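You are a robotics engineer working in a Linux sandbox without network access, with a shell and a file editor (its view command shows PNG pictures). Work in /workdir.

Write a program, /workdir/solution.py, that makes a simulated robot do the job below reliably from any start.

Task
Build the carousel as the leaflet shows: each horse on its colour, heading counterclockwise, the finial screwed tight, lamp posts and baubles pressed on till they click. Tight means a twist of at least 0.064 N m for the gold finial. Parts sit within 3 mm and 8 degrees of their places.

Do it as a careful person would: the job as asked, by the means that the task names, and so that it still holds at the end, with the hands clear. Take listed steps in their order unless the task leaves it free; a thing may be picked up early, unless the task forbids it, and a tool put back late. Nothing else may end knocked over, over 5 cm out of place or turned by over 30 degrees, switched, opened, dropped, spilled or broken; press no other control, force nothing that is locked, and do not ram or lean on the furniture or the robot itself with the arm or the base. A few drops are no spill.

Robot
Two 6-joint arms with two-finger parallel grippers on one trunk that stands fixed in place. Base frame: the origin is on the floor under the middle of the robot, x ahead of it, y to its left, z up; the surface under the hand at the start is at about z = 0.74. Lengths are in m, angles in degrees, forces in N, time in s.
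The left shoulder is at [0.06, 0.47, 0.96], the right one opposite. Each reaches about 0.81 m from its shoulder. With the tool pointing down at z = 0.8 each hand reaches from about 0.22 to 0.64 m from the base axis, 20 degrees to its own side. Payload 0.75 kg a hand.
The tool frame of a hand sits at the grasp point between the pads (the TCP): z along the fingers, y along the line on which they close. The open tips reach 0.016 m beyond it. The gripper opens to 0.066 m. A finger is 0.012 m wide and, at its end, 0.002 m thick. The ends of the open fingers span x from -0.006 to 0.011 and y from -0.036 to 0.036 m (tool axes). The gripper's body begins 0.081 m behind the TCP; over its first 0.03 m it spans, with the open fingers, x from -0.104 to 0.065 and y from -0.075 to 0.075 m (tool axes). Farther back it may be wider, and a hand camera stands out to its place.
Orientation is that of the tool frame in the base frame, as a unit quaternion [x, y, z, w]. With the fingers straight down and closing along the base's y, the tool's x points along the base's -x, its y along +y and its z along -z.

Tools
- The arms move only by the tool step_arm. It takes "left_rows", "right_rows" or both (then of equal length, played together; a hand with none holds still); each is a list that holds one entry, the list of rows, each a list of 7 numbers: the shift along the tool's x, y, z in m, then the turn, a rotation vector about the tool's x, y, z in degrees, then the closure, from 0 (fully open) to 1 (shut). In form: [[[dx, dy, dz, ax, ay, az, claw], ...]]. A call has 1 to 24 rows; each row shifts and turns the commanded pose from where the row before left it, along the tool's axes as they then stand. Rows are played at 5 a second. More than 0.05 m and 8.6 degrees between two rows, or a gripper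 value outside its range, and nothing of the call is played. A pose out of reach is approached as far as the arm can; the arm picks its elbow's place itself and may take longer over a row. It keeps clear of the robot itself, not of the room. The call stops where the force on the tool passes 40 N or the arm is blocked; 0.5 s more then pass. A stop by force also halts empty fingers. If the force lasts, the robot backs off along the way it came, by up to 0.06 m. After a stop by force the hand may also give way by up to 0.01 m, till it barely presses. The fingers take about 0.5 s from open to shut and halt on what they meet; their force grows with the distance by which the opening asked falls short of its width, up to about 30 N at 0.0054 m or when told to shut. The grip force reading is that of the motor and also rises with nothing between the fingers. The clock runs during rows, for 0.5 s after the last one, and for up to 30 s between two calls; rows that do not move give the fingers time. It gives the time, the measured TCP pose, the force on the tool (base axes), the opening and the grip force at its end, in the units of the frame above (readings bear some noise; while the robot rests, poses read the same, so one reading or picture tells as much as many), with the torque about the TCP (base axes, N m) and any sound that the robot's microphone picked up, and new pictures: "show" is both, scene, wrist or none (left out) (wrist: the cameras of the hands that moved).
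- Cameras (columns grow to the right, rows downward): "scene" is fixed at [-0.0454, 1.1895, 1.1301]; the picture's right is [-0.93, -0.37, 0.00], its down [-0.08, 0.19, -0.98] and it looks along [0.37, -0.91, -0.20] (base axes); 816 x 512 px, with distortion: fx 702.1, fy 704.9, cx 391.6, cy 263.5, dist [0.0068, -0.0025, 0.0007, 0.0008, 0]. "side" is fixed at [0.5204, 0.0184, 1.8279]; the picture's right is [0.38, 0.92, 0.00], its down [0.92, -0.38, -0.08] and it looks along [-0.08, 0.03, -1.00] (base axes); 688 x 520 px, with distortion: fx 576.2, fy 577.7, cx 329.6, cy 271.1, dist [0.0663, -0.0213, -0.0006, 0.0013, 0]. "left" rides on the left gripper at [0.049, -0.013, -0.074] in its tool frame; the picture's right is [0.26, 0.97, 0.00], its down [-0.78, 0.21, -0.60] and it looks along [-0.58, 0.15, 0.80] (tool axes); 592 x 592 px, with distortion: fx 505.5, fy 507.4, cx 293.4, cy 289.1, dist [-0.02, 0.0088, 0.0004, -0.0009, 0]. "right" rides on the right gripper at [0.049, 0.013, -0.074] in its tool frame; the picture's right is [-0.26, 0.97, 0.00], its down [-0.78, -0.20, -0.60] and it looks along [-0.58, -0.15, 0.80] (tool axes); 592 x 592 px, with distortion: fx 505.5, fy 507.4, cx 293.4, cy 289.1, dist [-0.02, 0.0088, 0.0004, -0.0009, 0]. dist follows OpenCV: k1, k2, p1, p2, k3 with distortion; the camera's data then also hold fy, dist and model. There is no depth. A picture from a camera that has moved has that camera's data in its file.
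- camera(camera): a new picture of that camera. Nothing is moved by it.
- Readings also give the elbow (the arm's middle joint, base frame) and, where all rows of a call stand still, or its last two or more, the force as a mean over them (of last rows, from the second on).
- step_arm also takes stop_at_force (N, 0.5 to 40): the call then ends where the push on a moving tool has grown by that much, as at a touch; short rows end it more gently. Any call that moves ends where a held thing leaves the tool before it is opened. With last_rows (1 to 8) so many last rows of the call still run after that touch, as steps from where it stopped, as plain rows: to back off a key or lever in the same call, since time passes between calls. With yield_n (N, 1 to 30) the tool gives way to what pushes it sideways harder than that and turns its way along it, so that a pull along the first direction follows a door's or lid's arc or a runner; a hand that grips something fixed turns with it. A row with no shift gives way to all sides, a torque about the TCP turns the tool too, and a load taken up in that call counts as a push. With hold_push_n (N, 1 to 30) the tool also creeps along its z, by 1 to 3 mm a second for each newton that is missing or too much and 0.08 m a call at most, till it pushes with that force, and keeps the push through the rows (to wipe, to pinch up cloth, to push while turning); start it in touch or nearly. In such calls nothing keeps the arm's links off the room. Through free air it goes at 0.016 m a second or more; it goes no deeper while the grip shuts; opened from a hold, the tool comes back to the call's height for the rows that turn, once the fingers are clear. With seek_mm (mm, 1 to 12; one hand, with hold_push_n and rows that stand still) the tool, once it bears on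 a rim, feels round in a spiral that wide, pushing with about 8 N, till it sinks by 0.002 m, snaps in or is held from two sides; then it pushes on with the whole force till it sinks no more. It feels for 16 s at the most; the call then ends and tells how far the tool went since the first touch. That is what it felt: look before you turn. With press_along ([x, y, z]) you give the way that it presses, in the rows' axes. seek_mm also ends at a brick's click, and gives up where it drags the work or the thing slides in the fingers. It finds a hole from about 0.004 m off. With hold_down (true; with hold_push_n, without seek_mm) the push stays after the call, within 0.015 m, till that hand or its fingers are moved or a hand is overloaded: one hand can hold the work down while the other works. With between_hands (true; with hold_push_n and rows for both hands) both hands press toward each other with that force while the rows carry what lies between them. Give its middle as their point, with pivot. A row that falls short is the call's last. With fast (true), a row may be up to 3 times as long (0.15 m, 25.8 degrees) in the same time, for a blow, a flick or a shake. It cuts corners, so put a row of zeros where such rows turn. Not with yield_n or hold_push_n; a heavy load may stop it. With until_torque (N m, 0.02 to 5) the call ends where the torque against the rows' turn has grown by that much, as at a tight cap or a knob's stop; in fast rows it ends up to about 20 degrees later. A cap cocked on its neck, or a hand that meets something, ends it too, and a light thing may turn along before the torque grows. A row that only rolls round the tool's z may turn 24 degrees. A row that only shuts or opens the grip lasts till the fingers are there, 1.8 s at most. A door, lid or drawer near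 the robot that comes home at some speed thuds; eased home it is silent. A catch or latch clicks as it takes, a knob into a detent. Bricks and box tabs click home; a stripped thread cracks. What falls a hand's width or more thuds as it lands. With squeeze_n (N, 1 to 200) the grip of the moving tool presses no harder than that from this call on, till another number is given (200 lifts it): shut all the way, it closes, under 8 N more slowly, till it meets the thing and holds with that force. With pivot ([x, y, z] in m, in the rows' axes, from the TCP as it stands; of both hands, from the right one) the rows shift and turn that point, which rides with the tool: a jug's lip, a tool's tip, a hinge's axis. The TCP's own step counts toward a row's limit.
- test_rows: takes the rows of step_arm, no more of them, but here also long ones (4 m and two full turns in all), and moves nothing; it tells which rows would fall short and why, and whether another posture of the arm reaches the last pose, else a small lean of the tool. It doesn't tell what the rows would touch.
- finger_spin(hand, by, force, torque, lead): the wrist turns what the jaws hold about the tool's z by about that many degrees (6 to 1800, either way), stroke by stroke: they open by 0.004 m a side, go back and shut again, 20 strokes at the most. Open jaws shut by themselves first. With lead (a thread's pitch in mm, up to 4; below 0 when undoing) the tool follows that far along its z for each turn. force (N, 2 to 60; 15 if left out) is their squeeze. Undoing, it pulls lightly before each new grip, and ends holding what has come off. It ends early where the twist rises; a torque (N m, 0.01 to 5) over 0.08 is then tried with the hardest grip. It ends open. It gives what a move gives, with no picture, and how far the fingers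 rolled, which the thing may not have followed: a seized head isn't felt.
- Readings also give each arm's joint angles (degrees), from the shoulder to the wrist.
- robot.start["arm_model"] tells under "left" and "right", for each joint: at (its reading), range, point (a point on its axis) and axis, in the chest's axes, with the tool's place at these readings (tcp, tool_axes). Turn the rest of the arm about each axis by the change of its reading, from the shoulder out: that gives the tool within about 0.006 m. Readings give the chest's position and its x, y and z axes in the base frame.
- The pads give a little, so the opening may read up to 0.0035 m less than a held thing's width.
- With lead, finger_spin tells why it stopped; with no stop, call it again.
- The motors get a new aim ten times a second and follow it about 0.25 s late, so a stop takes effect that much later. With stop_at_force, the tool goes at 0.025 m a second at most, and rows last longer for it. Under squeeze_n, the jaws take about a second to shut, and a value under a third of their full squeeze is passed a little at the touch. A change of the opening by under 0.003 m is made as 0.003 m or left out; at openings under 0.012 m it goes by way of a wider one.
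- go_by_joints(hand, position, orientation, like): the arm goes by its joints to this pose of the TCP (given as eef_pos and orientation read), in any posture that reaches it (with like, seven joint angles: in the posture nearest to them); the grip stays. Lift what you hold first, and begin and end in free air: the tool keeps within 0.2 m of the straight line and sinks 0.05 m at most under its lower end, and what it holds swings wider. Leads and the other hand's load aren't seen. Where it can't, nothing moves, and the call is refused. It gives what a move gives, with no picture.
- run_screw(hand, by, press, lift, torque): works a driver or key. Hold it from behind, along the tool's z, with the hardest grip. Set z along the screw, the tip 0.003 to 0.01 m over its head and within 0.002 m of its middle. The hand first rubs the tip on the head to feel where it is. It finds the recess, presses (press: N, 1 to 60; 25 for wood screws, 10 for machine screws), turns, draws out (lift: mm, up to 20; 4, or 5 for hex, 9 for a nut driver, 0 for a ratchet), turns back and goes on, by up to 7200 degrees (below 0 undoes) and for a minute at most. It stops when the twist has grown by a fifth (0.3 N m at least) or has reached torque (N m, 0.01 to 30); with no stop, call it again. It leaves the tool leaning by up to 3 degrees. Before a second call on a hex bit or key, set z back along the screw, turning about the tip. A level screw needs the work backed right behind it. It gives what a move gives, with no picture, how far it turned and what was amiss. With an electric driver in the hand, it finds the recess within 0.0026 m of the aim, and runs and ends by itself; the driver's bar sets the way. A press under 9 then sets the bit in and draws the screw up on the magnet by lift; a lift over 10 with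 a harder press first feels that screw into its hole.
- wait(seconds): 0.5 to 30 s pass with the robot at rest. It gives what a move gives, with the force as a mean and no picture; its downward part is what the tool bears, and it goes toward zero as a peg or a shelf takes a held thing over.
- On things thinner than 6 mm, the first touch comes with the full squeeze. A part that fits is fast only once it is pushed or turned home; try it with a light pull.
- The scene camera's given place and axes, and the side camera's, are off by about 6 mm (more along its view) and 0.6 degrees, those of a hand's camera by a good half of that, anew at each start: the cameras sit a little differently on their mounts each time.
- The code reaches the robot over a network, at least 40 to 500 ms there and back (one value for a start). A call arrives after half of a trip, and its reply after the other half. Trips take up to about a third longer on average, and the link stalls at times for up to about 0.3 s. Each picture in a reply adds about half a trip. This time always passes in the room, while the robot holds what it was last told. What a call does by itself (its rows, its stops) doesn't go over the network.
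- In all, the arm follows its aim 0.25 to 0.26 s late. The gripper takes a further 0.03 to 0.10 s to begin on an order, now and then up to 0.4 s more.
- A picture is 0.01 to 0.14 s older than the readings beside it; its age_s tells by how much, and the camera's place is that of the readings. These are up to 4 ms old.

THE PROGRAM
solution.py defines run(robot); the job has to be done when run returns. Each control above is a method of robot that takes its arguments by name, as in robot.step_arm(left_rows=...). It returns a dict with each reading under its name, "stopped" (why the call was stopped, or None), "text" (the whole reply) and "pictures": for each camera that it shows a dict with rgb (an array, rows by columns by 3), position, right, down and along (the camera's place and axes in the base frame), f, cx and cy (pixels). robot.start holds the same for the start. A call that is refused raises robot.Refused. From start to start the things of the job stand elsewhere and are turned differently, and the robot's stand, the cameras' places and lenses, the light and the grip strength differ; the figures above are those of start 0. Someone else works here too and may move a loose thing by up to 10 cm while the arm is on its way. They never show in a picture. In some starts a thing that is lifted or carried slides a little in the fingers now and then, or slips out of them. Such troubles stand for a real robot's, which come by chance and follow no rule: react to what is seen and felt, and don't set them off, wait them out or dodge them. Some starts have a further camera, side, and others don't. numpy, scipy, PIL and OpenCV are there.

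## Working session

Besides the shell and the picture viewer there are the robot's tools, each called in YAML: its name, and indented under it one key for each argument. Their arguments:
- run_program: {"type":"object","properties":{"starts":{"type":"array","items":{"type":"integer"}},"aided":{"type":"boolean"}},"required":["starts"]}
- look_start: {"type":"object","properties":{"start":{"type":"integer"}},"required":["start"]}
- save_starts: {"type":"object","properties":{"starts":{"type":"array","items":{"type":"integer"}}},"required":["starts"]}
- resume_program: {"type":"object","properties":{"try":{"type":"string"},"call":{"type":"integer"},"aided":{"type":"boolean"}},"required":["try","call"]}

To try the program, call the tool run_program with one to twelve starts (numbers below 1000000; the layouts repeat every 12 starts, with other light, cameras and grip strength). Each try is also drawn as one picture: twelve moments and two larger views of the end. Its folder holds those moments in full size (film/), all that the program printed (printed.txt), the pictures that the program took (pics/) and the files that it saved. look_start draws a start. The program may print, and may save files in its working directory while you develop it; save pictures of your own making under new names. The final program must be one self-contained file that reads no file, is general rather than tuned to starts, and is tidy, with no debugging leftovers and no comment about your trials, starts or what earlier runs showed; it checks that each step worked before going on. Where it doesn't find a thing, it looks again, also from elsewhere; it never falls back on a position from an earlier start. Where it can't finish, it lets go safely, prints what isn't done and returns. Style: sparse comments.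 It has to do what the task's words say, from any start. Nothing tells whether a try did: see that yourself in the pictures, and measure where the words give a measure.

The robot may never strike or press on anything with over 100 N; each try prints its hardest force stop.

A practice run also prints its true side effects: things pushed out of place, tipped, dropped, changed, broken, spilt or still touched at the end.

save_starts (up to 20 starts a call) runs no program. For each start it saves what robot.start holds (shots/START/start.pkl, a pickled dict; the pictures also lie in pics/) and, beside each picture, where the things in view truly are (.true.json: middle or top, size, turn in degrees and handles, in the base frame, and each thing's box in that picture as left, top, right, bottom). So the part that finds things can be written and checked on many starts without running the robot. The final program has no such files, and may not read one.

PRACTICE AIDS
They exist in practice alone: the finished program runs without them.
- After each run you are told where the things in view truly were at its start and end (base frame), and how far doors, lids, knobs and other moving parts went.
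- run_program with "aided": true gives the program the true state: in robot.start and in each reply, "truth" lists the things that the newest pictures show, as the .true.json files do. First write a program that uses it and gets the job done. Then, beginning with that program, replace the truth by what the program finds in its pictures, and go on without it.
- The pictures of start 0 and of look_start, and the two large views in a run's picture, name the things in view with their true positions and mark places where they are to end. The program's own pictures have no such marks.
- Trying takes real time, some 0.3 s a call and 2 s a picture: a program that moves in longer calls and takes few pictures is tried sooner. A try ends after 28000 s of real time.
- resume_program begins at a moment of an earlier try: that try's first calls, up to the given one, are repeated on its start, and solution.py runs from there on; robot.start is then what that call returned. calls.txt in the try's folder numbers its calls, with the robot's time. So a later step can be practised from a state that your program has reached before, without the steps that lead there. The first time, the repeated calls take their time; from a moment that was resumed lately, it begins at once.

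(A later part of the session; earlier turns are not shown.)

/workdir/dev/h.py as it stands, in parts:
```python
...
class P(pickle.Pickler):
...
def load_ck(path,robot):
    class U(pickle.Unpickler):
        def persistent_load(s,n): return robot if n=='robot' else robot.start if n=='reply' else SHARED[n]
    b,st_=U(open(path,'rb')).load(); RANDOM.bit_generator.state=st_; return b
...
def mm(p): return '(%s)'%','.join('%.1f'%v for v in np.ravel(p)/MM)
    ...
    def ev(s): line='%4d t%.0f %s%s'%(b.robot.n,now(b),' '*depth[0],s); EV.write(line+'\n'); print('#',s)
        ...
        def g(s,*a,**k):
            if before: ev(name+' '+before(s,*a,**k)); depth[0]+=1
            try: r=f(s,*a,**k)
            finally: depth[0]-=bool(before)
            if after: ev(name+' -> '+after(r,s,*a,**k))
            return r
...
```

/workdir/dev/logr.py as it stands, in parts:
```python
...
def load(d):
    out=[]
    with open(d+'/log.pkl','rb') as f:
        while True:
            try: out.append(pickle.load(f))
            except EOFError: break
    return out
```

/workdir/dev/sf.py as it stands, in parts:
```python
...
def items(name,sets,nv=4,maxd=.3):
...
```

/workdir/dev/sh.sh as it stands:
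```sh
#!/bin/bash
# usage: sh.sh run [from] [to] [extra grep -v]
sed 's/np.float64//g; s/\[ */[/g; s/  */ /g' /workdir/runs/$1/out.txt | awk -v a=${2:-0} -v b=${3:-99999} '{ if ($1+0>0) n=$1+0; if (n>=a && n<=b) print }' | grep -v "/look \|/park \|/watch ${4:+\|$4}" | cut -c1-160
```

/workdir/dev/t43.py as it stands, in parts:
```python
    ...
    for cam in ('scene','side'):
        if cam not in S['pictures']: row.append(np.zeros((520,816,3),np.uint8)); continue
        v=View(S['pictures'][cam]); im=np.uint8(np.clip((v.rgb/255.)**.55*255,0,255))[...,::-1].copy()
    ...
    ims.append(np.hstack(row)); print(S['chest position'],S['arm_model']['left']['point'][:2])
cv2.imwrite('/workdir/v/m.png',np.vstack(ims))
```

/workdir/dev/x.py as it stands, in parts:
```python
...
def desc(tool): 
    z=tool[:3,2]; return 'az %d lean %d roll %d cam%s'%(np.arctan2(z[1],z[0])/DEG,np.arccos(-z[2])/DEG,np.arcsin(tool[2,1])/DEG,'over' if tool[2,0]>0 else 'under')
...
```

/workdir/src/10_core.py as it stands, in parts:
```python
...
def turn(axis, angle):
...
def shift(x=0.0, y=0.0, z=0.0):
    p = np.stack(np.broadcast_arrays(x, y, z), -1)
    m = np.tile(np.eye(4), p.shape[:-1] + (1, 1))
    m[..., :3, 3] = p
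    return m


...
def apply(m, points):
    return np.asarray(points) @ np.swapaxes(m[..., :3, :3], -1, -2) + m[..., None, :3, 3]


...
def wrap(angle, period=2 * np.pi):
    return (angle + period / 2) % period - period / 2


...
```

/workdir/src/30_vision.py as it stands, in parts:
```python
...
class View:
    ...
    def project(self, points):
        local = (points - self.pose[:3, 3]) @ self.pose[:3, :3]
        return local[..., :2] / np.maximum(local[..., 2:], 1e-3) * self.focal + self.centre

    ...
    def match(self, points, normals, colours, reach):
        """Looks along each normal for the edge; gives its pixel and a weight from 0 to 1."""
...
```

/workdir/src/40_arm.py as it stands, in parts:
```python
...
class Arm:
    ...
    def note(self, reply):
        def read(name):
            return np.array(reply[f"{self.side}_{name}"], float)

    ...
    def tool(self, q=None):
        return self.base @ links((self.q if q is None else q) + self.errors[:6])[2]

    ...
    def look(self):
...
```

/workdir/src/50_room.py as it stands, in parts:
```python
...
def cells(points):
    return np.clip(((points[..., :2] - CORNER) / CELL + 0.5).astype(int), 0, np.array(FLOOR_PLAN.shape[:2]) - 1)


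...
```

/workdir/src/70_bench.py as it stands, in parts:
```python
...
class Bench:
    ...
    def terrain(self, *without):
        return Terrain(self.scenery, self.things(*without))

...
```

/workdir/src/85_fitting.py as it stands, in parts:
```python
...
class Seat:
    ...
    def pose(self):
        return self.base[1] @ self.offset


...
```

```bash
cd /workdir && dev/sh.sh 024_start5 112 137 "#\|refine g/s" | cut -c1-150;  dev/sh.sh 024_start1 112 120 "#\|refine g/s" | cut -c1-150; dev/sh.sh 024_start5 411 418 "#\|refine g/s" | cut -c1-150
```

```text
112 t224 grasp/n3 r op66.0 g0 F[-5. -6. -0.] tool [-240.8 -36.6 125. ]
113 t226 grasp/n3 r op66.0 g0 F[-9. -8. 1.] tool [-144.5 -28.8 74.2]
114 t227 look/n3 r op66.0 g0 F[-10. -7. 1.] tool [-144.5 -28.5 74.5]
115 t229 grasp/n3 r op15.2 g0 F[2. 2. 2.] tool [-167.8 -4.6 53.1]
116 t231 land/n3 r op15.2 g0 F[-9. -7. 3.] tool [-166.5 -6.1 42.3]
117 t233 land/n3 r op15.2 g0 F[-9. -8. 2.] tool [-167.5 -5. 36.9]
118 t235 grasp/n3 r op2.4 g33 F[-10. -7. 3.] tool [-167.4 -4.9 36.8]
119 t236 lift/n3 r op2.4 g33 F[-0. -1. -5.] part [-172.3 -0.8 -13.3] tilt [0.4 0.2]
120 t237 look/n3 r op2.4 g33 F[2. 1. -4.] part [-172.3 -0.9 -12.8] tilt [0.4 0.2]
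 refine feel_hold/refit_hold teal horse q0.10 [-177.2 5. -13.6] tilt [3.3 -3.2] change [-4.9 5.9 -0.8] [3.4 2.9 0.2] [0]
 refine feel_hold/refit_hold teal horse q0.15 [-166.1 -8. -27.3] tilt [-8. 8.9] change [4.1 -4.8 0.6] [-2.6 -2.2 -0.2] [0]
 refine feel_hold/refit_hold teal horse q0.09 [-165.9 -5.5 -5.7] tilt [-6.4 5.7] change [-4.2 5.8 -1. ] [4. 2.8 -0.1] [0]
 refine feel_hold/refit_hold teal horse q0.00 [-170.1 -1.3 -5.5] tilt [-2. 1.2] change [-6.7 8.3 -1.1] [6.6 5.4 0.1] [0]
Trouble: the teal horse does not sit well in the hand.
121 t238 lift/n3 r op2.4 g33 F[-1. -1. -4.] part [-172.4 -1.2 14.4] tilt [0.4 0.3]
REFUSED go_by_joints it found no way there; nothing moved
123 t241 hover/n3 r op2.4 g34 F[7. 12. -2.] part [-140.8 62.9 -4.2] tilt [-18.8 -41.4]
REFUSED go_by_joints it found no way there; nothing moved
125 t243 hover/n3 r op2.4 g33 F[5. 12. -2.] part [-167.5 92.9 13.9] tilt [5.5 -36.5]
126 t244 hover/n3 r op2.4 g33 F[4. 14. -2.] part [-176.7 108.1 51.3] tilt [-1.3 -6.1]
127 t245 hover/n3 r op2.4 g34 F[-2. -3. 2.] part [-179. 91.8 -14.1] tilt [-0.2 -0. ]
128 t248 land/n3 r op2.4 g33 F[-1. -12. 2.] part [-178.5 91.1 -42.8] tilt [0.2 -0. ]
129 t250 land/n3 r op2.4 g33 F[-3. -11. 2.] part [-179.9 90.1 -50.2] tilt [0.9 -0.4]
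130 t250 slacken/n3 r op2.4 g33 F[2. 13. -4.] part [-181.5 91.7 -50.3] tilt [1.6 -0.4]
131 t252 let_go/n3 r op20.5 g0 F[4. 14. -4.] tool [-186.3 87.9 35.5]
132 t253 lift/n3 r op20.5 g0 F[2. 5. -4.] tool [-189.2 89.5 76.1]
133 t264 grasp/n3 r op66.0 g0 F[2. 8. -3.] tool [-188.8 89.9 78.5]
134 t265 grasp/n3 r op66.0 g0 F[3. 12. -3.] tool [-217.9 83.3 73.7]
135 t266 look/n3 r op66.0 g0 F[2. 12. -3.] tool [-217.6 82.8 74.1]
Trouble: the teal horse is not where it was.
136 t267 lift/n3 r op66.0 g0 F[-0. -2. -4.] tool [-217.6 82.1 91.5]
137 t269 park/n3 r op66.0 g0 F[6. 0. 2.] tool [-188.3 -468.9 260.9]
112 t244 grasp/n3 r op66.0 g0 F[-6. -13. -0.] tool [-189.2 22.7 78.6]
113 t245 look/n3 r op66.0 g0 F[-6. -14. 0.] tool [-188.5 23. 79.3]
114 t247 grasp/n3 r op15.0 g0 F[1. 2. 3.] tool [-177.4 -0.2 55.3]
115 t249 land/n3 r op15.0 g0 F[8. 13. -3.] tool [-177.1 -0.5 44.3]
116 t252 land/n3 r op15.0 g0 F[7. 13. -3.] tool [-176.9 -1. 38.8]
117 t253 grasp/n3 r op2.8 g29 F[7. 12. 0.] tool [-176.9 -1.1 38.4]
118 t255 lift/n3 r op2.8 g28 F[0. -1. -4.] part [-174.2 -7.9 -9.6] tilt [-0.1 0.3]
119 t256 look/n3 r op2.8 g29 F[0. 1. -5.] part [-174.4 -8. -9. ] tilt [-0.1 0.3]
 refine feel_hold/refit_hold teal horse q0.30 [-174.9 -6.8 -8.2] tilt [0.2 -0.7] change [-0.5 1.2 0.8] [0.9 0.4 -0.3] [0]
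 refine feel_hold/refit_hold teal horse q0.16 [-172. -7.7 -15.9] tilt [-1.1 -1.1] change [-0.2 6.2 0.9] [4.2 0.2 -1.5] [0]
 refine feel_hold/refit_hold teal horse q0.24 [-172.8 -10.2 -10.4] tilt [-1.2 1.6] change [-0.3 2.4 1.8] [1.8 0.3 0.9] [0]
 refine feel_hold/refit_hold teal horse q0.22 [-171.4 -11.5 -13.2] tilt [-1.9 2.2] change [0.5 2.1 1. ] [1.5 -0.2 0.8] [0]
Trouble: the teal horse does not sit well in the hand.
120 t257 lift/n3 r op2.8 g29 F[0. -0. -5.] part [-174.4 -7.8 18.5] tilt [0. 0.2]
411 t835 look/n3 r op65.6 g0 F[1. 0. 2.] tool [-82.4 -257.4 71.4]
412 t836 grasp/n3 r op15.4 g0 F[-4. -3. 2.] tool [-67. -233.3 53.3]
413 t839 land/n3 r op15.4 g0 F[-5. -0. 4.] tool [-64.6 -232.4 45.1]
414 t841 land/n3 r op15.4 g0 F[-6. -1. 2.] tool [-64. -232.4 46.5]
415 t843 land/n3 r op15.4 g0 F[-6. -0. 3.] tool [-63.7 -232.4 41.1]
416 t845 grasp/n3 r op2.6 g34 F[-4. 0. 3.] tool [-62.4 -232.4 41.1]
417 t846 lift/n3 r op2.6 g33 F[-2. 0. -5.] part [-58.1 -222.5 -12.1] tilt [-0.1 -1.2]
418 t847 look/n3 r op2.6 g32 F[-2. -0. -5.] part [-58.5 -222.7 -12.2] tilt [-0. -1.1]
 refine feel_hold/refit_hold pink horse q0.14 [-60.5 -225.4 -12. ] tilt [1.3 0.6] change [-2.1 -2.7 0.1] [-1.7 1.3 -0.1] [0]
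 refine feel_hold/refit_hold pink horse q0.12 [-62.8 -229.7 -7.6] tilt [3.7 4.8] change [0.5 1.6 -0.3] [0.4 0.2 -0.4] [0]
 refine feel_hold/refit_hold pink horse q0.09 [-63.9 -232.8 -7.2] tilt [4.6 7.3] change [1.2 1.7 -0.5] [0.6 -0.5 -0.1] [0]
 refine feel_hold/refit_hold pink horse q0.08 [-61.6 -230.6 -8.5] tilt [3.1 6.1] change [3.3 3.4 -0.9] [2.3 -2.2 0.1] [0]
Trouble: the pink horse does not sit well in the hand.
```

```bash
cd /workdir && cat > dev/pic.py <<'EOF'
"""pic.py [-s size] run:call ... -> v/m.png of the wrist pictures of those (Log) calls; suffix o = overlay jpg"""
import sys,cv2,numpy as np,os,pickle
a=sys.argv[1:]; size=400; cols=4
while a[0] in('-s','-c'):
    if a[0]=='-s': size=int(a[1])
    else: cols=int(a[1])
    a=a[2:]
def calls(run,want):
    out={}
    with open(f'/workdir/runs/{run}/log.pkl','rb') as f:
        for n in range(max(want)+1):
            l=pickle.load(f)
            if n in want: out[n]=l
    return out
ims=[]
for spec in a:
    run,ns=spec.split(':'); ns=ns.split(','); L=calls(run,[int(n.rstrip('o')) for n in ns])
    for n in ns:
        if n[-1]=='o': I=cv2.imread(f'/workdir/runs/{run}/o%04d.jpg'%int(n[:-1])); I=[I[:,k:k+360] for k in range(0,I.shape[1],360)]
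        else: I=[p['rgb'][::-1,::-1,::-1] for p in L[int(n)][2]['pictures'].values()]
        for im in I:
            im=cv2.resize(np.ascontiguousarray(im),(size,size),interpolation=cv2.INTER_AREA); cv2.putText(im,run[-7:]+':'+n,(3,14),0,.45,(255,0,0),1); ims.append(im)
cols=min(cols,len(ims))
while len(ims)%cols: ims.append(ims[0]*0)
if os.path.exists('/workdir/v/m.png'): os.remove('/workdir/v/m.png')
cv2.imwrite('/workdir/v/m.png',np.vstack([np.hstack(ims[i:i+cols]) for i in range(0,len(ims),cols)]))
EOF
python3 dev/pic.py -s 360 024_start5:120,418,135 024_start1:119,170 024_start2:402,470,434
```

```text
(no output)
```

View /workdir/v/m.png

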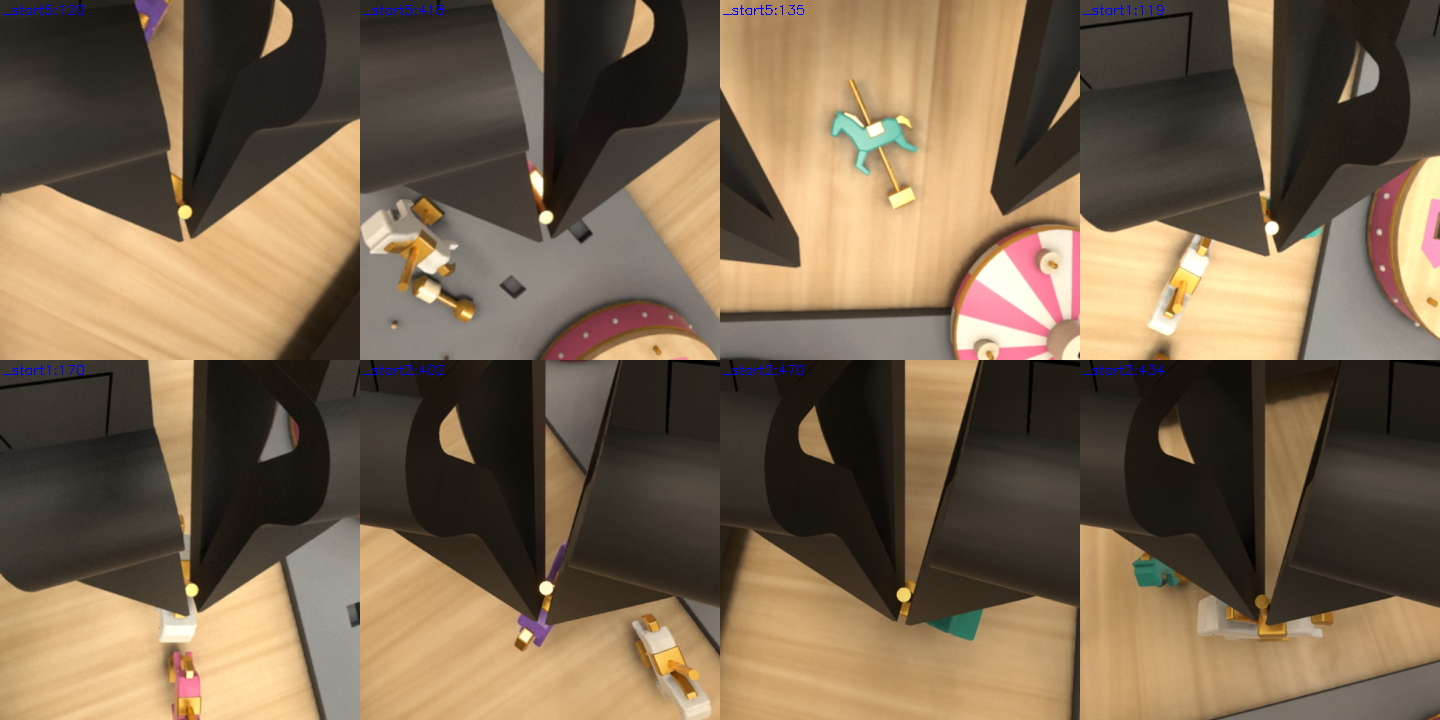

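```bash
cd /workdir && cat > dev/an.py <<'EOF'
from h import *
import glob,re
class L0(Log):
    def __init__(s): s.start={}
def light(run):
    """log without pictures (cached)"""
    f=f'/workdir/runs/{run}/light.pkl'
    import os
    if not os.path.exists(f):
        out=[]
        with open(f'/workdir/runs/{run}/log.pkl','rb') as g:
            while True:
                try: l=pickle.load(g)
                except Exception: break
                if l[2]: l[2]['pictures']={k:None for k in l[2].get('pictures') or {}}
                out.append(l)
        pickle.dump(out,open(f,'wb'))
    return pickle.load(open(f,'rb'))
def builder(run,t=0):
    f=[f for f in sorted(glob.glob(f'/workdir/runs/{run}/ck_*')) ]; g=[x for x in f if float(x.split('ck_')[1][:-4])<=t+.5] or f[:1]
    return load_ck(g[-1],L0())
def calls(run,want):
    out={}
    with open(f'/workdir/runs/{run}/log.pkl','rb') as f:
        for n in range(max(want)+1):
            l=pickle.load(f)
            if n in want: out[n]=l
    return out
def views(run,ns,b=None):
    C=calls(run,ns); b=b or builder(run,C[ns[0]][2]['time_s']); V=[]
    for n in ns:
        r=C[n][2]
        for a in b.arms: a.note(r)
        a=[a for a in b.arms if a.side in r['pictures']][0]; a.rest=lambda **k:None; v=a.look(); v.truth=[dict(t,c=np.array(t['centre'])-b.O) for t in r.get('truth') or []]; V.append(v)
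    return b,V
def show(ims,cols=4):
    import os
    cols=min(cols,len(ims))
    while len(ims)%cols: ims.append(ims[0]*0)
    if os.path.exists('/workdir/v/m.png'): os.remove('/workdir/v/m.png')
    cv2.imwrite('/workdir/v/m.png',np.vstack([np.hstack(ims[i:i+cols]) for i in range(0,len(ims),cols)]))
EOF
cat > dev/t44.py <<'EOF'
from an import *
for s in (0,1,2,5,7,11):
    run=f'024_start{s}'; L=light(run); b=builder(run); ev=open(f'/workdir/runs/{run}/ev.txt').read().split('\n'); cur=None
    for e in ev:
        w=e.split()
        if len(w)>3 and w[2]=='grasp': cur=(int(w[0]),w[3],b.arms[w[5]=='r'])
        if len(w)>3 and w[2]=='put_down' and cur[1].endswith('H'):
            n0,name,a=cur; name=name[:-1]+' horse'; T=None
            for n in range(n0+1,len(L)):
                r=L[n][2]
                if not r: continue
                a.note(r)
                if r['pictures']: T=[t for t in r['truth'] if t['name']==name][0]
                if a.opening<.005: break
            H=shift(*np.array(T['centre'])-b.O)@turn(Z,T['yaw']*DEG)@shift(*-mid(name)); hold=inv(a.tool())@H; prev=None
            for n in range(int(w[0]),len(L)):
                r=L[n][2]
                if not r: continue
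                a.note(r)
                if a.opening>.008: break
                prev=a.tool()
            P=prev@hold; tool=a.tool(); F=apply(inv(P)@tool,np.r_[FINGER.vertices+(0,a.opening/2,0),FINGER_MATE.vertices-(0,a.opening/2,0)])
            T2=next(([t for t in l[2]['truth'] if t['name']==name] for l in L[n:] if l[2] and l[2]['pictures'] and any(t['name']==name for t in l[2]['truth'])),None)
            y=(inv(P)@tool)[:3,1]
            print(s,n,name,'from tilt',T['tilt'],'at',mm(P[:3,3]),'tilt',np.round(P[:2,2]/DEG,1),'close az %d'%wrap(np.arctan2(y[1],y[0])/DEG,180),'lean %d'%(np.arccos(-tool[2,2])/DEG),'low %.1f'%(F[:,2].min()/MM),'jump',mm((tool-prev)[:3,3]),'op%.0f'%(a.opening/MM),'->',T2 and (T2[0]['tilt'],mm(np.array(T2[0]['centre'])-b.O-apply(P,[mid(name)])[0])))
EOF
cd dev && python3 t44.py
```

```text
0 149 teal horse from tilt 0 at (-248.7,-64.4,-48.8) tilt [0.4 0.1] close az -23 lean 40 low 73.3 jump (0.5,-0.6,-0.5) op20 -> (0, '(-1.0,0.0,-1.3)')
0 213 teal horse from tilt 0 at (-232.4,-50.9,-49.6) tilt [0.2 0.2] close az 15 lean 33 low 73.5 jump (0.1,0.2,-0.1) op20 -> (0, '(-3.8,-0.2,-0.4)')
0 293 white horse from tilt 0 at (-196.0,-260.1,-44.5) tilt [-0.1 -0.2] close az -82 lean 48 low 74.3 jump (0.9,-0.0,0.0) op20 -> (0, '(-2.1,-1.8,-5.5)')
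0 478 purple horse from tilt 0 at (-223.0,-157.8,-47.7) tilt [-5.5 10.6] close az 0 lean 20 low 76.5 jump (0.6,0.4,0.1) op20 -> (90, '(-28.2,30.4,-39.3)')
0 518 teal horse from tilt 0 at (-6.9,151.7,-38.1) tilt [0.3 0.5] close az 22 lean 0 low 73.9 jump (0.8,-0.2,-0.0) op20 -> (0, '(-1.3,-0.1,0.1)')
0 558 white horse from tilt 0 at (-169.9,-201.5,-50.2) tilt [ 0.3 -0. ] close az 89 lean 0 low 75.6 jump (-0.2,0.5,0.1) op20 -> (0, '(-0.4,1.5,0.3)')
0 579 purple horse from tilt 90 at (-250.0,-15.1,-5.4) tilt [ -2.  -57.2] close az 0 lean 90 low 43.0 jump (-0.2,-0.0,-0.0) op20 -> (0, '(-0.5,1.3,0.4)')
0 636 white horse from tilt 0 at (-225.2,-54.4,-50.5) tilt [-0.5  1.5] close az -29 lean 33 low 74.3 jump (0.2,0.0,-0.0) op20 -> (0, '(-2.4,2.3,0.5)')
1 126 teal horse from tilt 0 at (-230.1,147.8,-50.0) tilt [-0.2 -0.4] close az 15 lean 39 low 73.4 jump (-0.0,-0.6,-0.4) op20 -> (0, '(-0.4,-1.0,-0.0)')
1 213 white horse from tilt 0 at (-198.3,28.6,-49.9) tilt [ 0.4 -0.3] close az -75 lean 40 low 75.7 jump (-0.1,-0.4,-0.3) op20 -> (0, '(-1.0,-2.4,-0.2)')
2 531 pink horse from tilt 0 at (-176.7,-16.2,-50.4) tilt [-0.2  0.4] close az 45 lean 40 low 70.9 jump (-0.8,-1.4,-3.2) op20 -> (0, '(-1.7,1.3,0.4)')
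5 131 teal horse from tilt 0 at (-180.8,91.4,-49.8) tilt [ 1.7 -0.2] close az 45 lean 45 low 71.6 jump (-1.0,-0.7,-1.7) op20 -> (90, '(-42.0,-0.9,-38.2)')
5 238 purple horse from tilt 0 at (-177.2,-87.2,-50.1) tilt [ 0.2 -0.3] close az 23 lean 15 low 73.6 jump (0.2,-0.8,-0.4) op20 -> (0, '(0.1,-0.5,0.1)')
5 394 purple horse from tilt 0 at (-177.5,91.0,-53.2) tilt [0.4 0.5] close az -7 lean 25 low 75.3 jump (-0.1,-0.2,0.1) op20 -> (90, '(23.2,-20.5,-34.8)')
7 356 purple horse from tilt 0 at (-177.0,-13.1,-49.7) tilt [-0.1  0.4] close az 22 lean 47 low 73.8 jump (-0.2,0.2,-0.2) op20 -> (0, '(-3.5,-0.5,-0.3)')
7 424 white horse from tilt 0 at (-179.0,-12.9,-49.7) tilt [0.6 0. ] close az 6 lean 41 low 73.6 jump (-0.1,-0.3,0.1) op20 -> (0, '(1.5,0.8,-0.3)')
11 254 pink horse from tilt 0 at (-280.5,130.5,-45.5) tilt [-0.3 -0.1] close az -45 lean 47 low 73.8 jump (0.1,1.4,0.7) op20 -> None
```

```bash
cd /workdir && dev/sh.sh 024_start5 387 400 "#\|refine g/s" | cut -c1-150; cat > dev/t45.py <<'EOF'
from an import *
run='024_start5'; L=light(run); b=builder(run)
for n0,n1,P in ((131,135,shift(-.1808,.0914,-.05)),(394,400,shift(-.1775,.091,-.05))):
    tree=cKDTree(apply(P,HORSES[0].shape.points))
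    for n in range(n0,n1):
        if not L[n][2] : continue
        m=next(m for m in range(n+1,n+9) if L[m][2])
        for a in b.arms:
            a.note(L[n][2]); q0=a.q; a.note(L[m][2]); q1=a.q
            if norm(q1-q0)<.01: continue
            pts=np.r_[FINGER.points+(0,a.opening/2,0),FINGER_MATE.points-(0,a.opening/2,0),BODY_POINTS]
            d=[tree.query(apply(a.tool(q),pts))[0].min()/MM for q in np.linspace(q0,q1,30)]
            print(n,m,L[m][0],a.side,'dt %.1f'%(L[m][2]['time_s']-L[n][2]['time_s']),'dq',np.round((q1-q0)/DEG),'min dist %.1f at %d'%(min(d),np.argmin(d)),desc(a.tool()))
EOF
cd dev; python3 t45.py
```

```text
387 t782 look/n3 r op19.8 g0 F[0. -1. 1.] tool [-348.3 264.7 148.2]
388 t785 park/n3 r op19.8 g0 F[6. 0. 2.] tool [-188.6 -468.9 261.2]
389 t788 hover/n3 l op2.6 g33 F[1. 0. 2.] part [-174.6 86.9 -12.8] tilt [-0.8 0.3]
390 t790 land/n3 l op2.6 g33 F[-6. 6. 1.] part [-179.8 92.3 -45.5] tilt [0.1 -0.1]
391 t792 land/n3 l op2.6 g33 F[-6. 5. 1.] part [-179.3 90.7 -42.2] tilt [0.1 -0. ]
392 t794 land/n3 l op2.6 g32 F[-6. 6. 2.] part [-178.1 91.7 -53.6] tilt [-0.2 0. ]
393 t795 slacken/n3 l op2.6 g33 F[1. -1. -1.] part [-178.4 91.7 -53.9] tilt [-0. -0.]
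394 t796 let_go/n3 l op19.8 g0 F[0. -1. -1.] tool [-177.6 97.5 38.1]
395 t798 lift/n3 l op19.8 g0 F[-1. -0. -6.] tool [-178.5 96.8 75.2]
396 t805 park/n3 l op19.8 g0 F[6. -2. 3.] tool [-188.8 469.8 262.3]
397 t807 grasp/n3 r op65.6 g0 F[3. -1. 0.] tool [-188.7 -469. 261.1]
398 t810 grasp/n3 r op65.6 g0 F[-9. -10. 1.] tool [-163.1 60.4 74.2]
399 t810 look/n3 r op65.6 g0 F[-9. -10. 1.] tool [-162.9 60.8 74.5]
Trouble: the purple horse is not where it was.
400 t812 lift/n3 r op65.6 g0 F[1. 0. -6.] tool [-163.2 59.6 91.8]
131 132 step_arm right dt 1.4 dq [-0. -5.  0.  4.  1. -5.] min dist 7.3 at 0 az 19 lean 44 roll -1 camover
133 134 go_by_joints right dt 1.0 dq [ 4. -1.  3. -4.  4.  7.] min dist 40.0 at 8 az 15 lean 46 roll 0 camover
394 395 step_arm left dt 1.4 dq [-0. -4. -2.  3.  5. -4.] min dist 1.5 at 0 az -97 lean 25 roll 0 camover
395 396 go_by_joints left dt 7.4 dq [ 44. -40.   8.  30.  39. 106.] min dist 23.0 at 0 az -8 lean 4 roll 0 camunder
397 398 go_by_joints right dt 2.2 dq [ 48.  69. -51.  49. -20.  85.] min dist 43.4 at 29 az 120 lean 46 roll 0 camover
399 400 step_arm right dt 1.2 dq [-0. -1. -1. -1.  2.  2.] min dist 43.7 at 0 az 120 lean 46 roll 0 camover
```

```bash
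cd /workdir && dev/sh.sh 024_start2 515 523 "#" | cut -c1-150; dev/sh.sh 024_start7 337 347 "#" | cut -c1-150;  dev/sh.sh 024_start7 409 416 "#" | cut -c1-150; dev/sh.sh 024_start2 315 324 "#" | cut -c1-150
```

```text
515 t822 look/n3 l op19.8 g0 F[-11. 3. 2.] tool [34.3 62.4 92.5]
 refine measure/best_fit pink horse q0.67 [-47.9 -0.8 10. ] tilt [1.1 0.4] change [-1. 0. -1.2] [-0.2 0.9 -0.2] [(0.83), (0.81)]
516 t824 land/n3 r op2.4 g30 F[-8. -15. 0.] part [-48.5 -2.1 3.7] tilt [0.2 0.2]
517 t826 land/n3 r op2.4 g30 F[-7. -15. 0.] part [-47.3 0.3 2.9] tilt [-0. 0.2]
518 t829 land/n3 r op2.4 g30 F[-9. -14. 0.] part [-48.6 0.4 3.5] tilt [0.1 -0.2]
519 t831 land/n3 r op2.4 g30 F[-8. -15. 1.] part [-47.2 0.6 -3.1] tilt [-0.3 0.2]
520 t832 look/n3 l op19.8 g0 F[-10. 2. 1.] tool [34.4 62.3 92.5]
 refine set_in/enter pink horse q0.66 [-47.4 0.1 -1.7] tilt [-0.1 0.6] change [-0.3 -0.5 1.4] [-0.4 0.2 -0. ] [(0.81)]
521 t833 sink/n3 r op2.4 g30 F[1. 1. 6.] part [-44.8 3.2 -1.8] tilt [-0.9 -0.4]
522 t834 sink/n3 r op2.4 g30 F[-6. -11. 7.] part [-44.6 3.4 -1.9] tilt [-0.9 -0.4]
Trouble: the pink horse sticks.
523 t834 lift/n3 l op19.8 g0 F[-2. 1. -4.] tool [33.7 61.8 110.6]
337 t598 look/n3 r op31.0 g0 F[-13. -7. 1.] tool [96.3 -131. 125.4]
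 refine measure/best_fit purple horse q0.57 [46.9 -0.1 11.5] tilt [-0.2 -0.1] change [-1. 0.1 -1. ] [0.4 -0.3 0.3] [(0.83), (0.82)]
 refine measure/best_fit purple horse q0.57 [46.9 -0.1 11.5] tilt [-0.2 -0.1] change [-0.8 0.1 0.3] [0.3 -0.1 0.4] [(0.83), (0.82)]
 refine measure/best_fit purple horse q0.57 [46.9 -0.1 11.5] tilt [-0.2 -0.1] change [-1.6 -0.2 -0.4] [-0.5 1.8 0.4] [(0.83), (0.82)]
 refine measure/best_fit purple horse q0.57 [46.9 -0.2 11.5] tilt [-0.2 -0.1] change [-1.5 -0.2 1.6] [-0. 0.7 0.3] [(0.83), (0.82)]
338 t601 land/n3 l op2.5 g33 F[-9. 12. 1.] part [46.5 -0.7 4. ] tilt [0. 0.1]
339 t604 land/n3 l op2.5 g33 F[-8. 9. 1.] part [48.1 0.4 3.6] tilt [0.1 -0. ]
340 t606 land/n3 l op2.5 g33 F[-9. 11. 3.] part [49.1 -0.1 -1. ] tilt [0. 0.2]
341 t607 peck/n3 l op2.5 g33 F[-8. 10. 4.] part [50.1 -0.3 -1.2] tilt [-0.3 0. ]
342 t609 land/n3 l op2.5 g34 F[-10. 11. 2.] part [47.9 -0.7 -2.2] tilt [0.1 0. ]
343 t610 peck/n3 l op2.5 g34 F[-5. 6. 3.] part [48. -0.8 -2.4] tilt [-0.3 -0.1]
344 t611 look/n3 r op31.0 g0 F[-12. -6. 2.] tool [96.4 -131. 125.3]
 refine set_in/enter purple horse q0.44 [48.5 -0.6 -1.4] tilt [-0.1 0.1] change [0.5 0.2 1. ] [-0.2 0.2 0.1] [(0.82)]
345 t612 sink/n3 l op2.5 g33 F[-11. 10. 6.] part [50.3 -2. -2.4] tilt [-0.4 0.1]
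346 t614 sink/n3 l op2.7 g33 F[-10. 11. 8.] part [52.1 -2.1 -2.5] tilt [-0.8 0.3]
Trouble: the purple horse sticks.
347 t615 lift/n3 l op2.5 g34 F[0. -1. -4.] part [52.8 -1.9 25.5] tilt [-0.6 0.1]
409 t724 look/n3 r op31.0 g0 F[-5. -5. 2.] tool [-1.4 -73.3 61. ]
 refine measure/best_fit white horse q0.53 [-0.3 47.5 9.9] tilt [0.1 -0.2] change [-1. -1.3 -1.3] [0.2 0. 1.1] [(0.62), (0.76)]
 refine measure/best_fit white horse q0.44 [-0.3 47.4 8.5] tilt [0.2 5.5] change [-1.6 3. -2.6] [5.6 1.5 -1. ] [(0.62), (0.76)]
 refine measure/best_fit white horse q0.47 [-0.4 46.3 9.2] tilt [0.2 4.2] change [-1.6 1.5 -0.8] [4.1 2. 6.6] [(0.62), (0.76)]
 refine measure/best_fit white horse q0.43 [-0.2 53.3 7.8] tilt [0.2 2.5] change [-0.3 0.7 0.9] [1. 0.5 -1.4] [(0.62), (0.76)]
410 t726 land/n3 l op2.7 g33 F[-8. 2. 2.] part [-0.5 49. 2.4] tilt [0.3 -0.2]
411 t729 land/n3 l op2.7 g33 F[-8. 3. 1.] part [0.6 47.9 3.7] tilt [-0.3 0.2]
412 t731 land/n3 l op2.7 g33 F[-8. 2. 0.] part [-0.9 47.2 -2.5] tilt [-0.1 0. ]
413 t732 look/n3 r op31.0 g0 F[-5. -5. 1.] tool [-1.4 -73.3 61. ]
 refine set_in/enter white horse q0.62 [-0.4 47.8 -1.2] tilt [-0.1 -0.8] change [0.5 0.6 1.3] [0.8 0. 0.1] [(0.75)]
414 t733 sink/n3 l op2.9 g33 F[-0. 0. 9.] part [1.5 45.7 -2. ] tilt [-0.6 0.5]
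415 t734 sink/n3 l op2.9 g33 F[-2. 2. 11.] part [1.6 44.9 -2. ] tilt [-0.4 0.9]
Trouble: the white horse sticks.
416 t735 lift/n3 l op2.7 g33 F[0. -1. -5.] part [1.4 44. 27.4] tilt [-0.5 1.1]
315 t509 look/n3 r op45.3 g30 F[15. 6. -6.] part [113.3 -220. 6.8] tilt [39.2 -40.1]
 refine feel_hold/refit_hold lamp post q0.77 [113. -221.7 9.1] tilt [39.3 -37.5] change [-0.3 -1.8 2.2] [4.9 4.2 1.9] [0]
316 t511 hover/n3 r op45.3 g30 F[-0. -1. -5.] part [74.4 -162.3 352.8] tilt [45. -24.8]
317 t513 hover/n3 r op45.3 g30 F[3. 8. -4.] part [-306.3 -147.9 -15.9] tilt [28.7 49.6]
318 t514 land/n3 r op45.3 g30 F[3. 8. -4.] part [-306. -146.2 -13.5] tilt [30.4 48.5]
319 t516 land/n3 r op45.3 g30 F[-2. -6. 2.] part [-312. -141.2 2.9] tilt [31.9 47. ]
320 t517 land/n3 r op45.3 g30 F[-2. -7. 1.] part [-317.2 -144.5 14.3] tilt [33.7 44.5]
321 t518 slacken/n3 r op45.3 g30 F[0. 7. -1.] part [-355.1 -153.6 104.1] tilt [35.9 32.6]
322 t520 let_go/n3 r op62.2 g0 F[1. 8. -2.] tool [-343.8 -148.5 125.4] {'heard': 'thud'}
323 t520 lift/n3 r op62.2 g0 F[1. 5. -3.] tool [-356.9 -156.3 138.5]
324 t524 park/n3 r op62.2 g0 F[-0. 1. -4.] tool [-189. -565. 261.1]
```

```bash
cd /workdir && cat > dev/t46.py <<'EOF'
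from an import *
ims=[]
for run,n,p in (('024_start2',520,(-48,0,0)),('024_start7',344,(48,0,0)),('024_start7',413,(0,48,0)),('024_start7',447,(0,48,0))):
    b,V=views(run,[n]); v=V[0]; c=v.project(np.array(p)*MM); r=.018/norm(v.pose[:3,3]-np.array(p)*MM)*v.focal[0]; s=-360/2/r
    A=np.array([[s,0,180-s*c[0]],[0,s,180-s*c[1]]]); ims.append(cv2.warpAffine(v.rgb,A,(360,360),flags=cv2.INTER_CUBIC)[...,::-1])
    print([(t['name'],mm(t['c']),t['tilt'],t['yaw'],t['foot_top_z']) for t in v.truth if norm(t['c'][:2]-np.array(p[:2])*MM)<.015])
show(ims)
EOF
cd dev; python3 t46.py; cd ..; dev/sh.sh 024_start7 443 460 "#" | cut -c1-150
```

```text
[('pink horse', '(-48.0,-4.0,43.0)', 0, -90.0, [0.789, 0.877])]
[('purple horse', '(49.0,4.0,43.0)', 0, 90.0, [0.789, 0.877])]
[('white horse', '(-4.0,49.0,42.0)', 0, 180.0, [0.788, 0.877])]
[('white horse', '(-4.0,49.0,40.0)', 1, 179.0, [0.786, 0.874])]
443 t787 land/n3 l op2.5 g33 F[-8. 7. -0.] part [-0.8 49.6 3. ] tilt [0.3 -0.2]
444 t790 land/n3 l op2.5 g33 F[-9. 7. -1.] part [-1. 48.3 3.2] tilt [-0.2 -0.2]
445 t792 land/n3 l op2.5 g33 F[-9. 7. -2.] part [-0.2 47.7 4.8] tilt [0.2 -0.1]
446 t794 land/n3 l op2.5 g34 F[-9. 7. 0.] part [0.4 48.6 -3.4] tilt [-0.1 0.1]
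447 t795 look/n3 r op31.0 g0 F[-4. -16. 2.] tool [-163.9 76.7 79.9]
 refine set_in/enter white horse q0.24 [1.9 47.5 -5.1] tilt [-2. 1.7] change [1.5 -1.1 -1.7] [-1.6 -1.9 -0.2] [(0.8)]
448 t796 line_up/n3 l op2.5 g33 F[1. 0. -4.] part [0. 46.9 12.7] tilt [0.1 0.4]
449 t797 watch/n3 r op31.0 g0 F[3. 10. -1.] tool [-163.6 76.9 80.2]
450 t798 look/n3 r op31.0 g0 F[5. 14. -1.] tool [-163.4 76.7 79.4]
451 t801 watch/n3 r op31.0 g0 F[4. 13. 2.] tool [-264.7 -56.3 248.5]
452 t803 watch/n3 r op31.0 g0 F[0. 0. 2.] tool [-35. -99.5 110.7]
453 t804 look/n3 r op31.0 g0 F[-4. -5. 1.] tool [-36.1 -100.7 106.6]
 refine measure/best_fit white horse q0.47 [-0.7 46.2 13.2] tilt [0.4 1.8] change [-0.7 -0.7 0.5] [-1.5 0.4 -0. ] [(0.78), (0.84)]
 refine measure/best_fit white horse q0.47 [-0.7 46.2 13.2] tilt [0.5 2. ] change [-0.2 -0.7 1. ] [-1.6 2.6 0.1] [(0.78), (0.84)]
 refine measure/best_fit white horse q0.47 [-0.7 46.2 13.2] tilt [0.5 1.9] change [2.5 -0.7 1.8] [-1.6 -2.1 0.1] [(0.78), (0.84)]
 refine measure/best_fit white horse q0.47 [-0.7 46.2 13.2] tilt [0.5 1.9] change [0.3 -0.7 0.7] [-1.6 1.2 0.1] [(0.78), (0.84)]
454 t807 land/n3 l op2.5 g33 F[-9. 8. -0.] part [-0.5 48.5 3.5] tilt [0.2 -0. ]
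455 t809 land/n3 l op2.5 g33 F[-8. 7. -0.] part [0.6 46.5 4. ] tilt [-0.2 0.2]
456 t811 land/n3 l op2.5 g33 F[-9. 7. -1.] part [0.4 48.1 4.7] tilt [0.1 -0.1]
457 t813 land/n3 l op2.5 g33 F[-8. 8. -0.] part [0.1 48.3 -2.4] tilt [-0.2 0.1]
458 t814 look/n3 r op31.0 g0 F[-5. -5. 1.] tool [-36.1 -100.7 106.6]
 refine set_in/enter white horse q0.73 [0.3 47.8 -3. ] tilt [-0.1 0.4] change [0.2 -0.5 -0.6] [-0.3 0.1 0. ] [(0.84)]
459 t816 sink/n3 l op2.5 g33 F[1. -0. 2.] part [1. 47.9 -9.2] tilt [-0.4 0. ]
460 t817 sink/n3 l op2.5 g33 F[4. -3. 10.] part [1.5 47.4 -9.5] tilt [-0.5 0.1]
```

View /workdir/v/m.png

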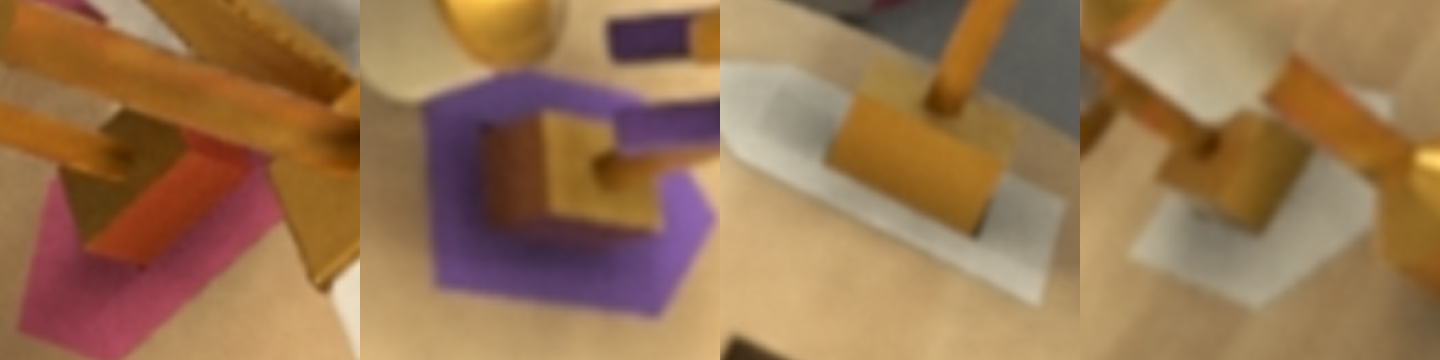

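```bash
cd /workdir && cat > dev/t47.py <<'EOF'
from an import *
run='024_start11'; L=light(run); b=builder(run); last=None
for n in range(100,256):
    r=L[n][2]
    if r and r['pictures']:
        for t in r['truth']:
            c=np.array(t['centre'])-b.O
            if 'bauble' in t['name'] and c[0]>.05 and abs(c[1]-.05)<.1 and (last is None or norm(c-last)>.001): print(n,mm(c),t['tilt'],t['yaw']); last=c
EOF
cd dev; python3 t47.py; cd ..; dev/sh.sh 024_start11 111 245 "#" | grep "rake/" | awk 'NR%2==1' | cut -c1-100; dev/sh.sh 024_start1 236 245 "#\|refine" | cut -c1-150
```

```text
103 (114.0,37.0,-30.0) 83 -92.0
119 (170.0,8.0,-42.0) 84 -5.0
132 (171.0,15.0,-42.0) 84 -7.0
145 (169.0,16.0,-42.0) 84 -32.0
160 (170.0,15.0,-42.0) 84 -28.0
187 (169.0,22.0,-42.0) 84 -39.0
215 (169.0,32.0,-42.0) 84 -43.0
228 (170.0,41.0,-42.0) 90 -36.0
243 (171.0,54.0,-42.0) 88 -28.0
115 t249 rake/n3 r op2.8 g31 F[15. 7. -4.] part [117.4 20. -35.7] tilt [-0.1 -0.2]
141 t304 rake/n3 r op2.8 g32 F[-16. -11. 2.] part [155.4 21.2 -45.2] tilt [0.3 -0.1]
169 t362 rake/n3 r op2.8 g31 F[17. 10. -4.] part [155. 19.8 -45.3] tilt [-0.3 -0.2]
196 t414 rake/n3 r op2.8 g31 F[-11. -9. 1.] part [152.9 24.2 -45. ] tilt [0.2 -0.1]
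224 t469 rake/n3 r op2.8 g31 F[-15. -12. 2.] part [152.8 32.2 -45.1] tilt [0.2 -0.1]
236 t488 look/n3 r op65.5 g0 F[1. 6. 7.] tool [-278.3 20.8 7.7]
237 t490 grasp/n3 r op65.5 g0 F[1. 6. 7.] tool [-278.3 20.8 7.7]
238 t491 grasp/n3 r op65.5 g0 F[2. 1. -5.] tool [-275.1 17.7 2.9]
239 t492 look/n3 r op65.5 g0 F[2. -1. -5.] tool [-275. 17.7 2.8]
240 t494 grasp/n3 r op23.9 g0 F[-1. -5. 4.] tool [-272.4 47.3 -15.7]
241 t495 land/n3 r op23.9 g0 F[7. 2. -7.] tool [-267.7 44.8 -7.8]
242 t496 land/n3 r op23.9 g0 F[0. -0. 4.] tool [-275.2 48.5 23.9]
243 t498 land/n3 r op23.9 g0 F[-4. -4. 2.] tool [-287.4 47. 24.4]
244 t500 grasp/n3 r op0.0 g23 F[-2. -4. 3.] tool [-286.2 47.1 24.3]
245 t502 lift/n3 r op0.0 g23 F[0. -1. -5.] part [-258.6 94.5 60.9] tilt [-16.2 -54.8]
Trouble: the lamp post slipped out of the hand.
Trouble: the right arm cannot follow that path.
Trouble: the right arm cannot follow that path.
Trouble: the right arm cannot follow that path.
```

```bash
cd /workdir && cat > dev/t48.py <<'EOF'
from an import *
run='024_start11'; L=light(run)
ns=[n for n in range(116,126) if L[n][2] and L[n][2]['pictures']]; print(ns)
b,V=views(run,ns[:3]); ims=[np.ascontiguousarray(v.rgb[::-1,::-1,::-1]) for v in V[:2]]
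H=b.terrain().heights; i0,j0=cells(np.array([-.45,-.6])); i1,j1=cells(np.array([.3,.6]))
im=cv2.applyColorMap(np.uint8(np.clip((H[i0:i1,j0:j1]+.052)/.16,0,1)**.6*255),cv2.COLORMAP_TURBO)[::-1,::-1]
im=cv2.resize(im,(592*8//5,592),interpolation=cv2.INTER_NEAREST)
cv2.imwrite('/workdir/v/m.png',np.hstack(ims[:1]+[im]))
for y in (-.2,0,.1): print(np.round([H[tuple(cells(np.array([x,y])))]/MM for x in np.arange(.14,.3,.01)]))
EOF
rm v/m.png; cd dev; python3 t48.py
```

```text
[119, 121, 123]
[-50. -50. -50. -50. -18.   4.  23.  45.  67.  81.  91. 102. 111. 122. 132. 141.]
[-50. -50. -50. -50. -27.  -5.  14.  36.  58.  77.  99. 121. 140. 152. 162. 170.]
[-50. -50. -50. -50. -50. -24.  -5.  17.  28.   9. -13. -35. -50. -18.   4.  23.]
```

View /workdir/v/m.png

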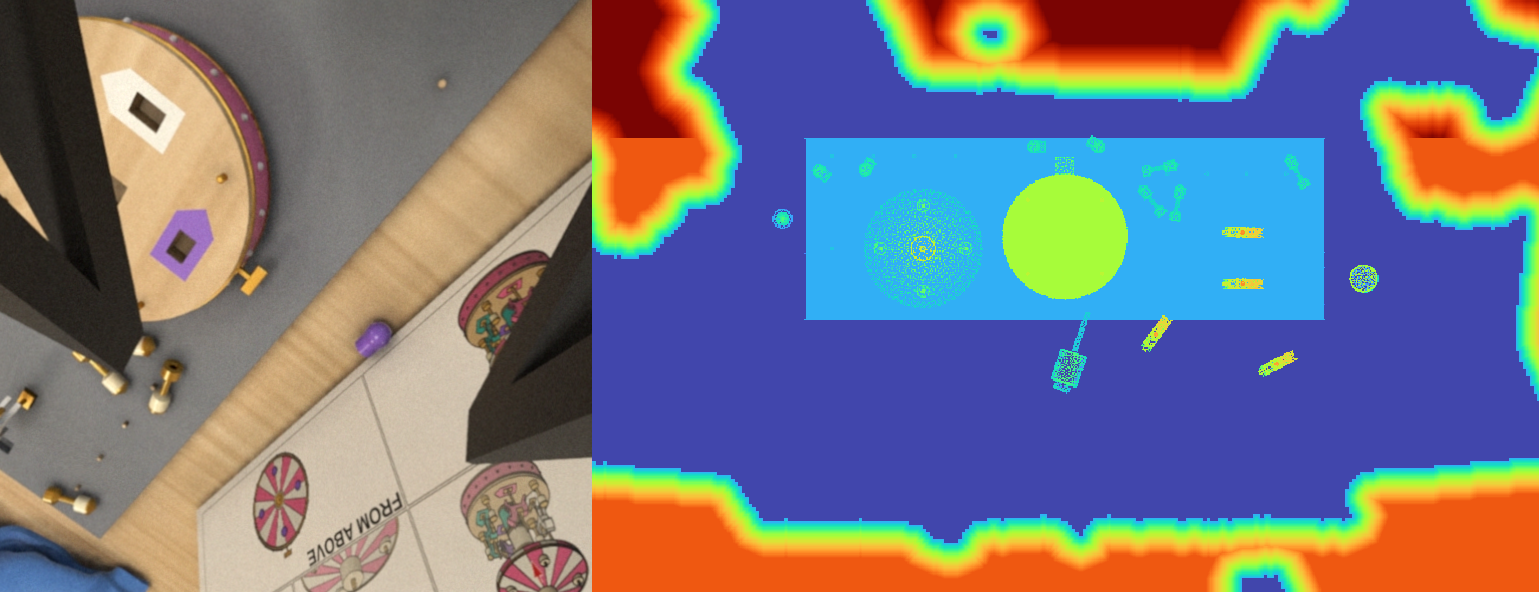

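```bash
cd /workdir && cat > dev/qs.py <<'EOF'
import sys,glob,re,collections,numpy as np
Q=collections.defaultdict(list)
for f in glob.glob(f'/workdir/runs/{sys.argv[1]}_start*/out.txt'):
    best={}; last=''
    for l in open(f):
        m=re.match(r'\s+refine (\S+) (.*) q(\d\.\d+)',l)
        if m: k=(m[1].split('/')[0] if 'feel' in m[1] or 'measure' in m[1] else m[1],m[2].split()[-1]); best[k]=max(best.get(k,0),float(m[3]))
        elif best:
            for k,q in best.items(): Q[k].append(q)
            best={}
for k in sorted(Q): q=np.sort(Q[k]); print(k,len(q),'low',q[:6],'median',np.median(q))
EOF
python3 dev/qs.py 024; python3 dev/pic.py -s 360 024_start0:495,750,754 024_start2:619,621,645,677,679 2>&1 | tail -1; grep -n "look" runs/024_start0/out.txt | tail -2 | cut -c1-60;  dev/sh.sh 024_start2 616 622 | grep -c .; grep "look/" runs/024_start2/out.txt | awk '$1>615' | cut -c1-30 | tr '\n' ' '
```

```text
('examine', 'column') 4 low [0.56 0.67 0.67 0.7 ] median 0.67
('feel_hold', 'bauble') 3 low [0.37 0.46 0.79] median 0.46
('feel_hold', 'column') 7 low [0.42 0.43 0.5  0.52 0.55 0.59] median 0.52
('feel_hold', 'horse') 30 low [0.13 0.14 0.15 0.3  0.38 0.42] median 0.505
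('feel_hold', 'post') 25 low [0.19 0.45 0.57 0.57 0.59 0.6 ] median 0.63
('g/sight', 'bauble') 3 low [0.66 0.87 0.87] median 0.87
('g/sight', 'column') 14 low [0.   0.28 0.52 0.53 0.56 0.59] median 0.635
('g/sight', 'horse') 40 low [0.05 0.09 0.12 0.26 0.5  0.51] median 0.56
('g/sight', 'post') 31 low [0.01 0.67 0.68 0.68 0.69 0.69] median 0.72
('inspect', 'column') 2 low [0.5  0.58] median 0.54
('measure', 'column') 9 low [0.46 0.46 0.49 0.55 0.57 0.65] median 0.57
('measure', 'horse') 36 low [0.46 0.47 0.51 0.51 0.53 0.55] median 0.645
('measure', 'post') 16 low [0.6  0.6  0.63 0.64 0.65 0.67] median 0.705
('refit_hold', 'column') 3 low [0.45 0.46 0.54] median 0.46
('set_in/enter', 'column') 2 low [0.52 0.52] median 0.52
('set_in/enter', 'horse') 16 low [0.24 0.39 0.44 0.46 0.46 0.53] median 0.59
('set_in/enter', 'post') 14 low [0.57 0.59 0.6  0.62 0.66 0.67] median 0.7
1117:753 t1400 look_at/n3 r op19.5 g0 F[-6.  1.  2.] tool [-
1118:754 t1400 look/n3 r op19.5 g0 F[-6.  1.  3.] tool [-112
21
616 t973 look/n3 l op66.0 g0 F 618 t978 look/n3 l op66.0 g0 F 621 t981 look/n3 l op66.0 g0 F 625 t990 look/n3 l op66.0 g0 F 631 t999 look/n3 l op32.5 g30  645 t1017 look/n3 l op65.5 g0  651 t1026 look/n3 l op32.5 g30 658 t1037 look/n3 r op49.6 g0  661 t1042 look/n3 r op49.6 g0  677 t1073 look/n3 l op49.6 g0  679 t1076 look/n3 l op49.6 g0  682 t1082 look/n3 l op65.5 g0  689 t1093 look/n3 l op32.4 g30 695 t1104 look/n3 r op49.6 g0  698 t1108 look/n3 r op49.6 g0  704 t1123 look/n3 r op49.6 g0  712 t1133 look/n3 r op49.6 g0  715 t1138 look/n3 r op49.6 g0  
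```

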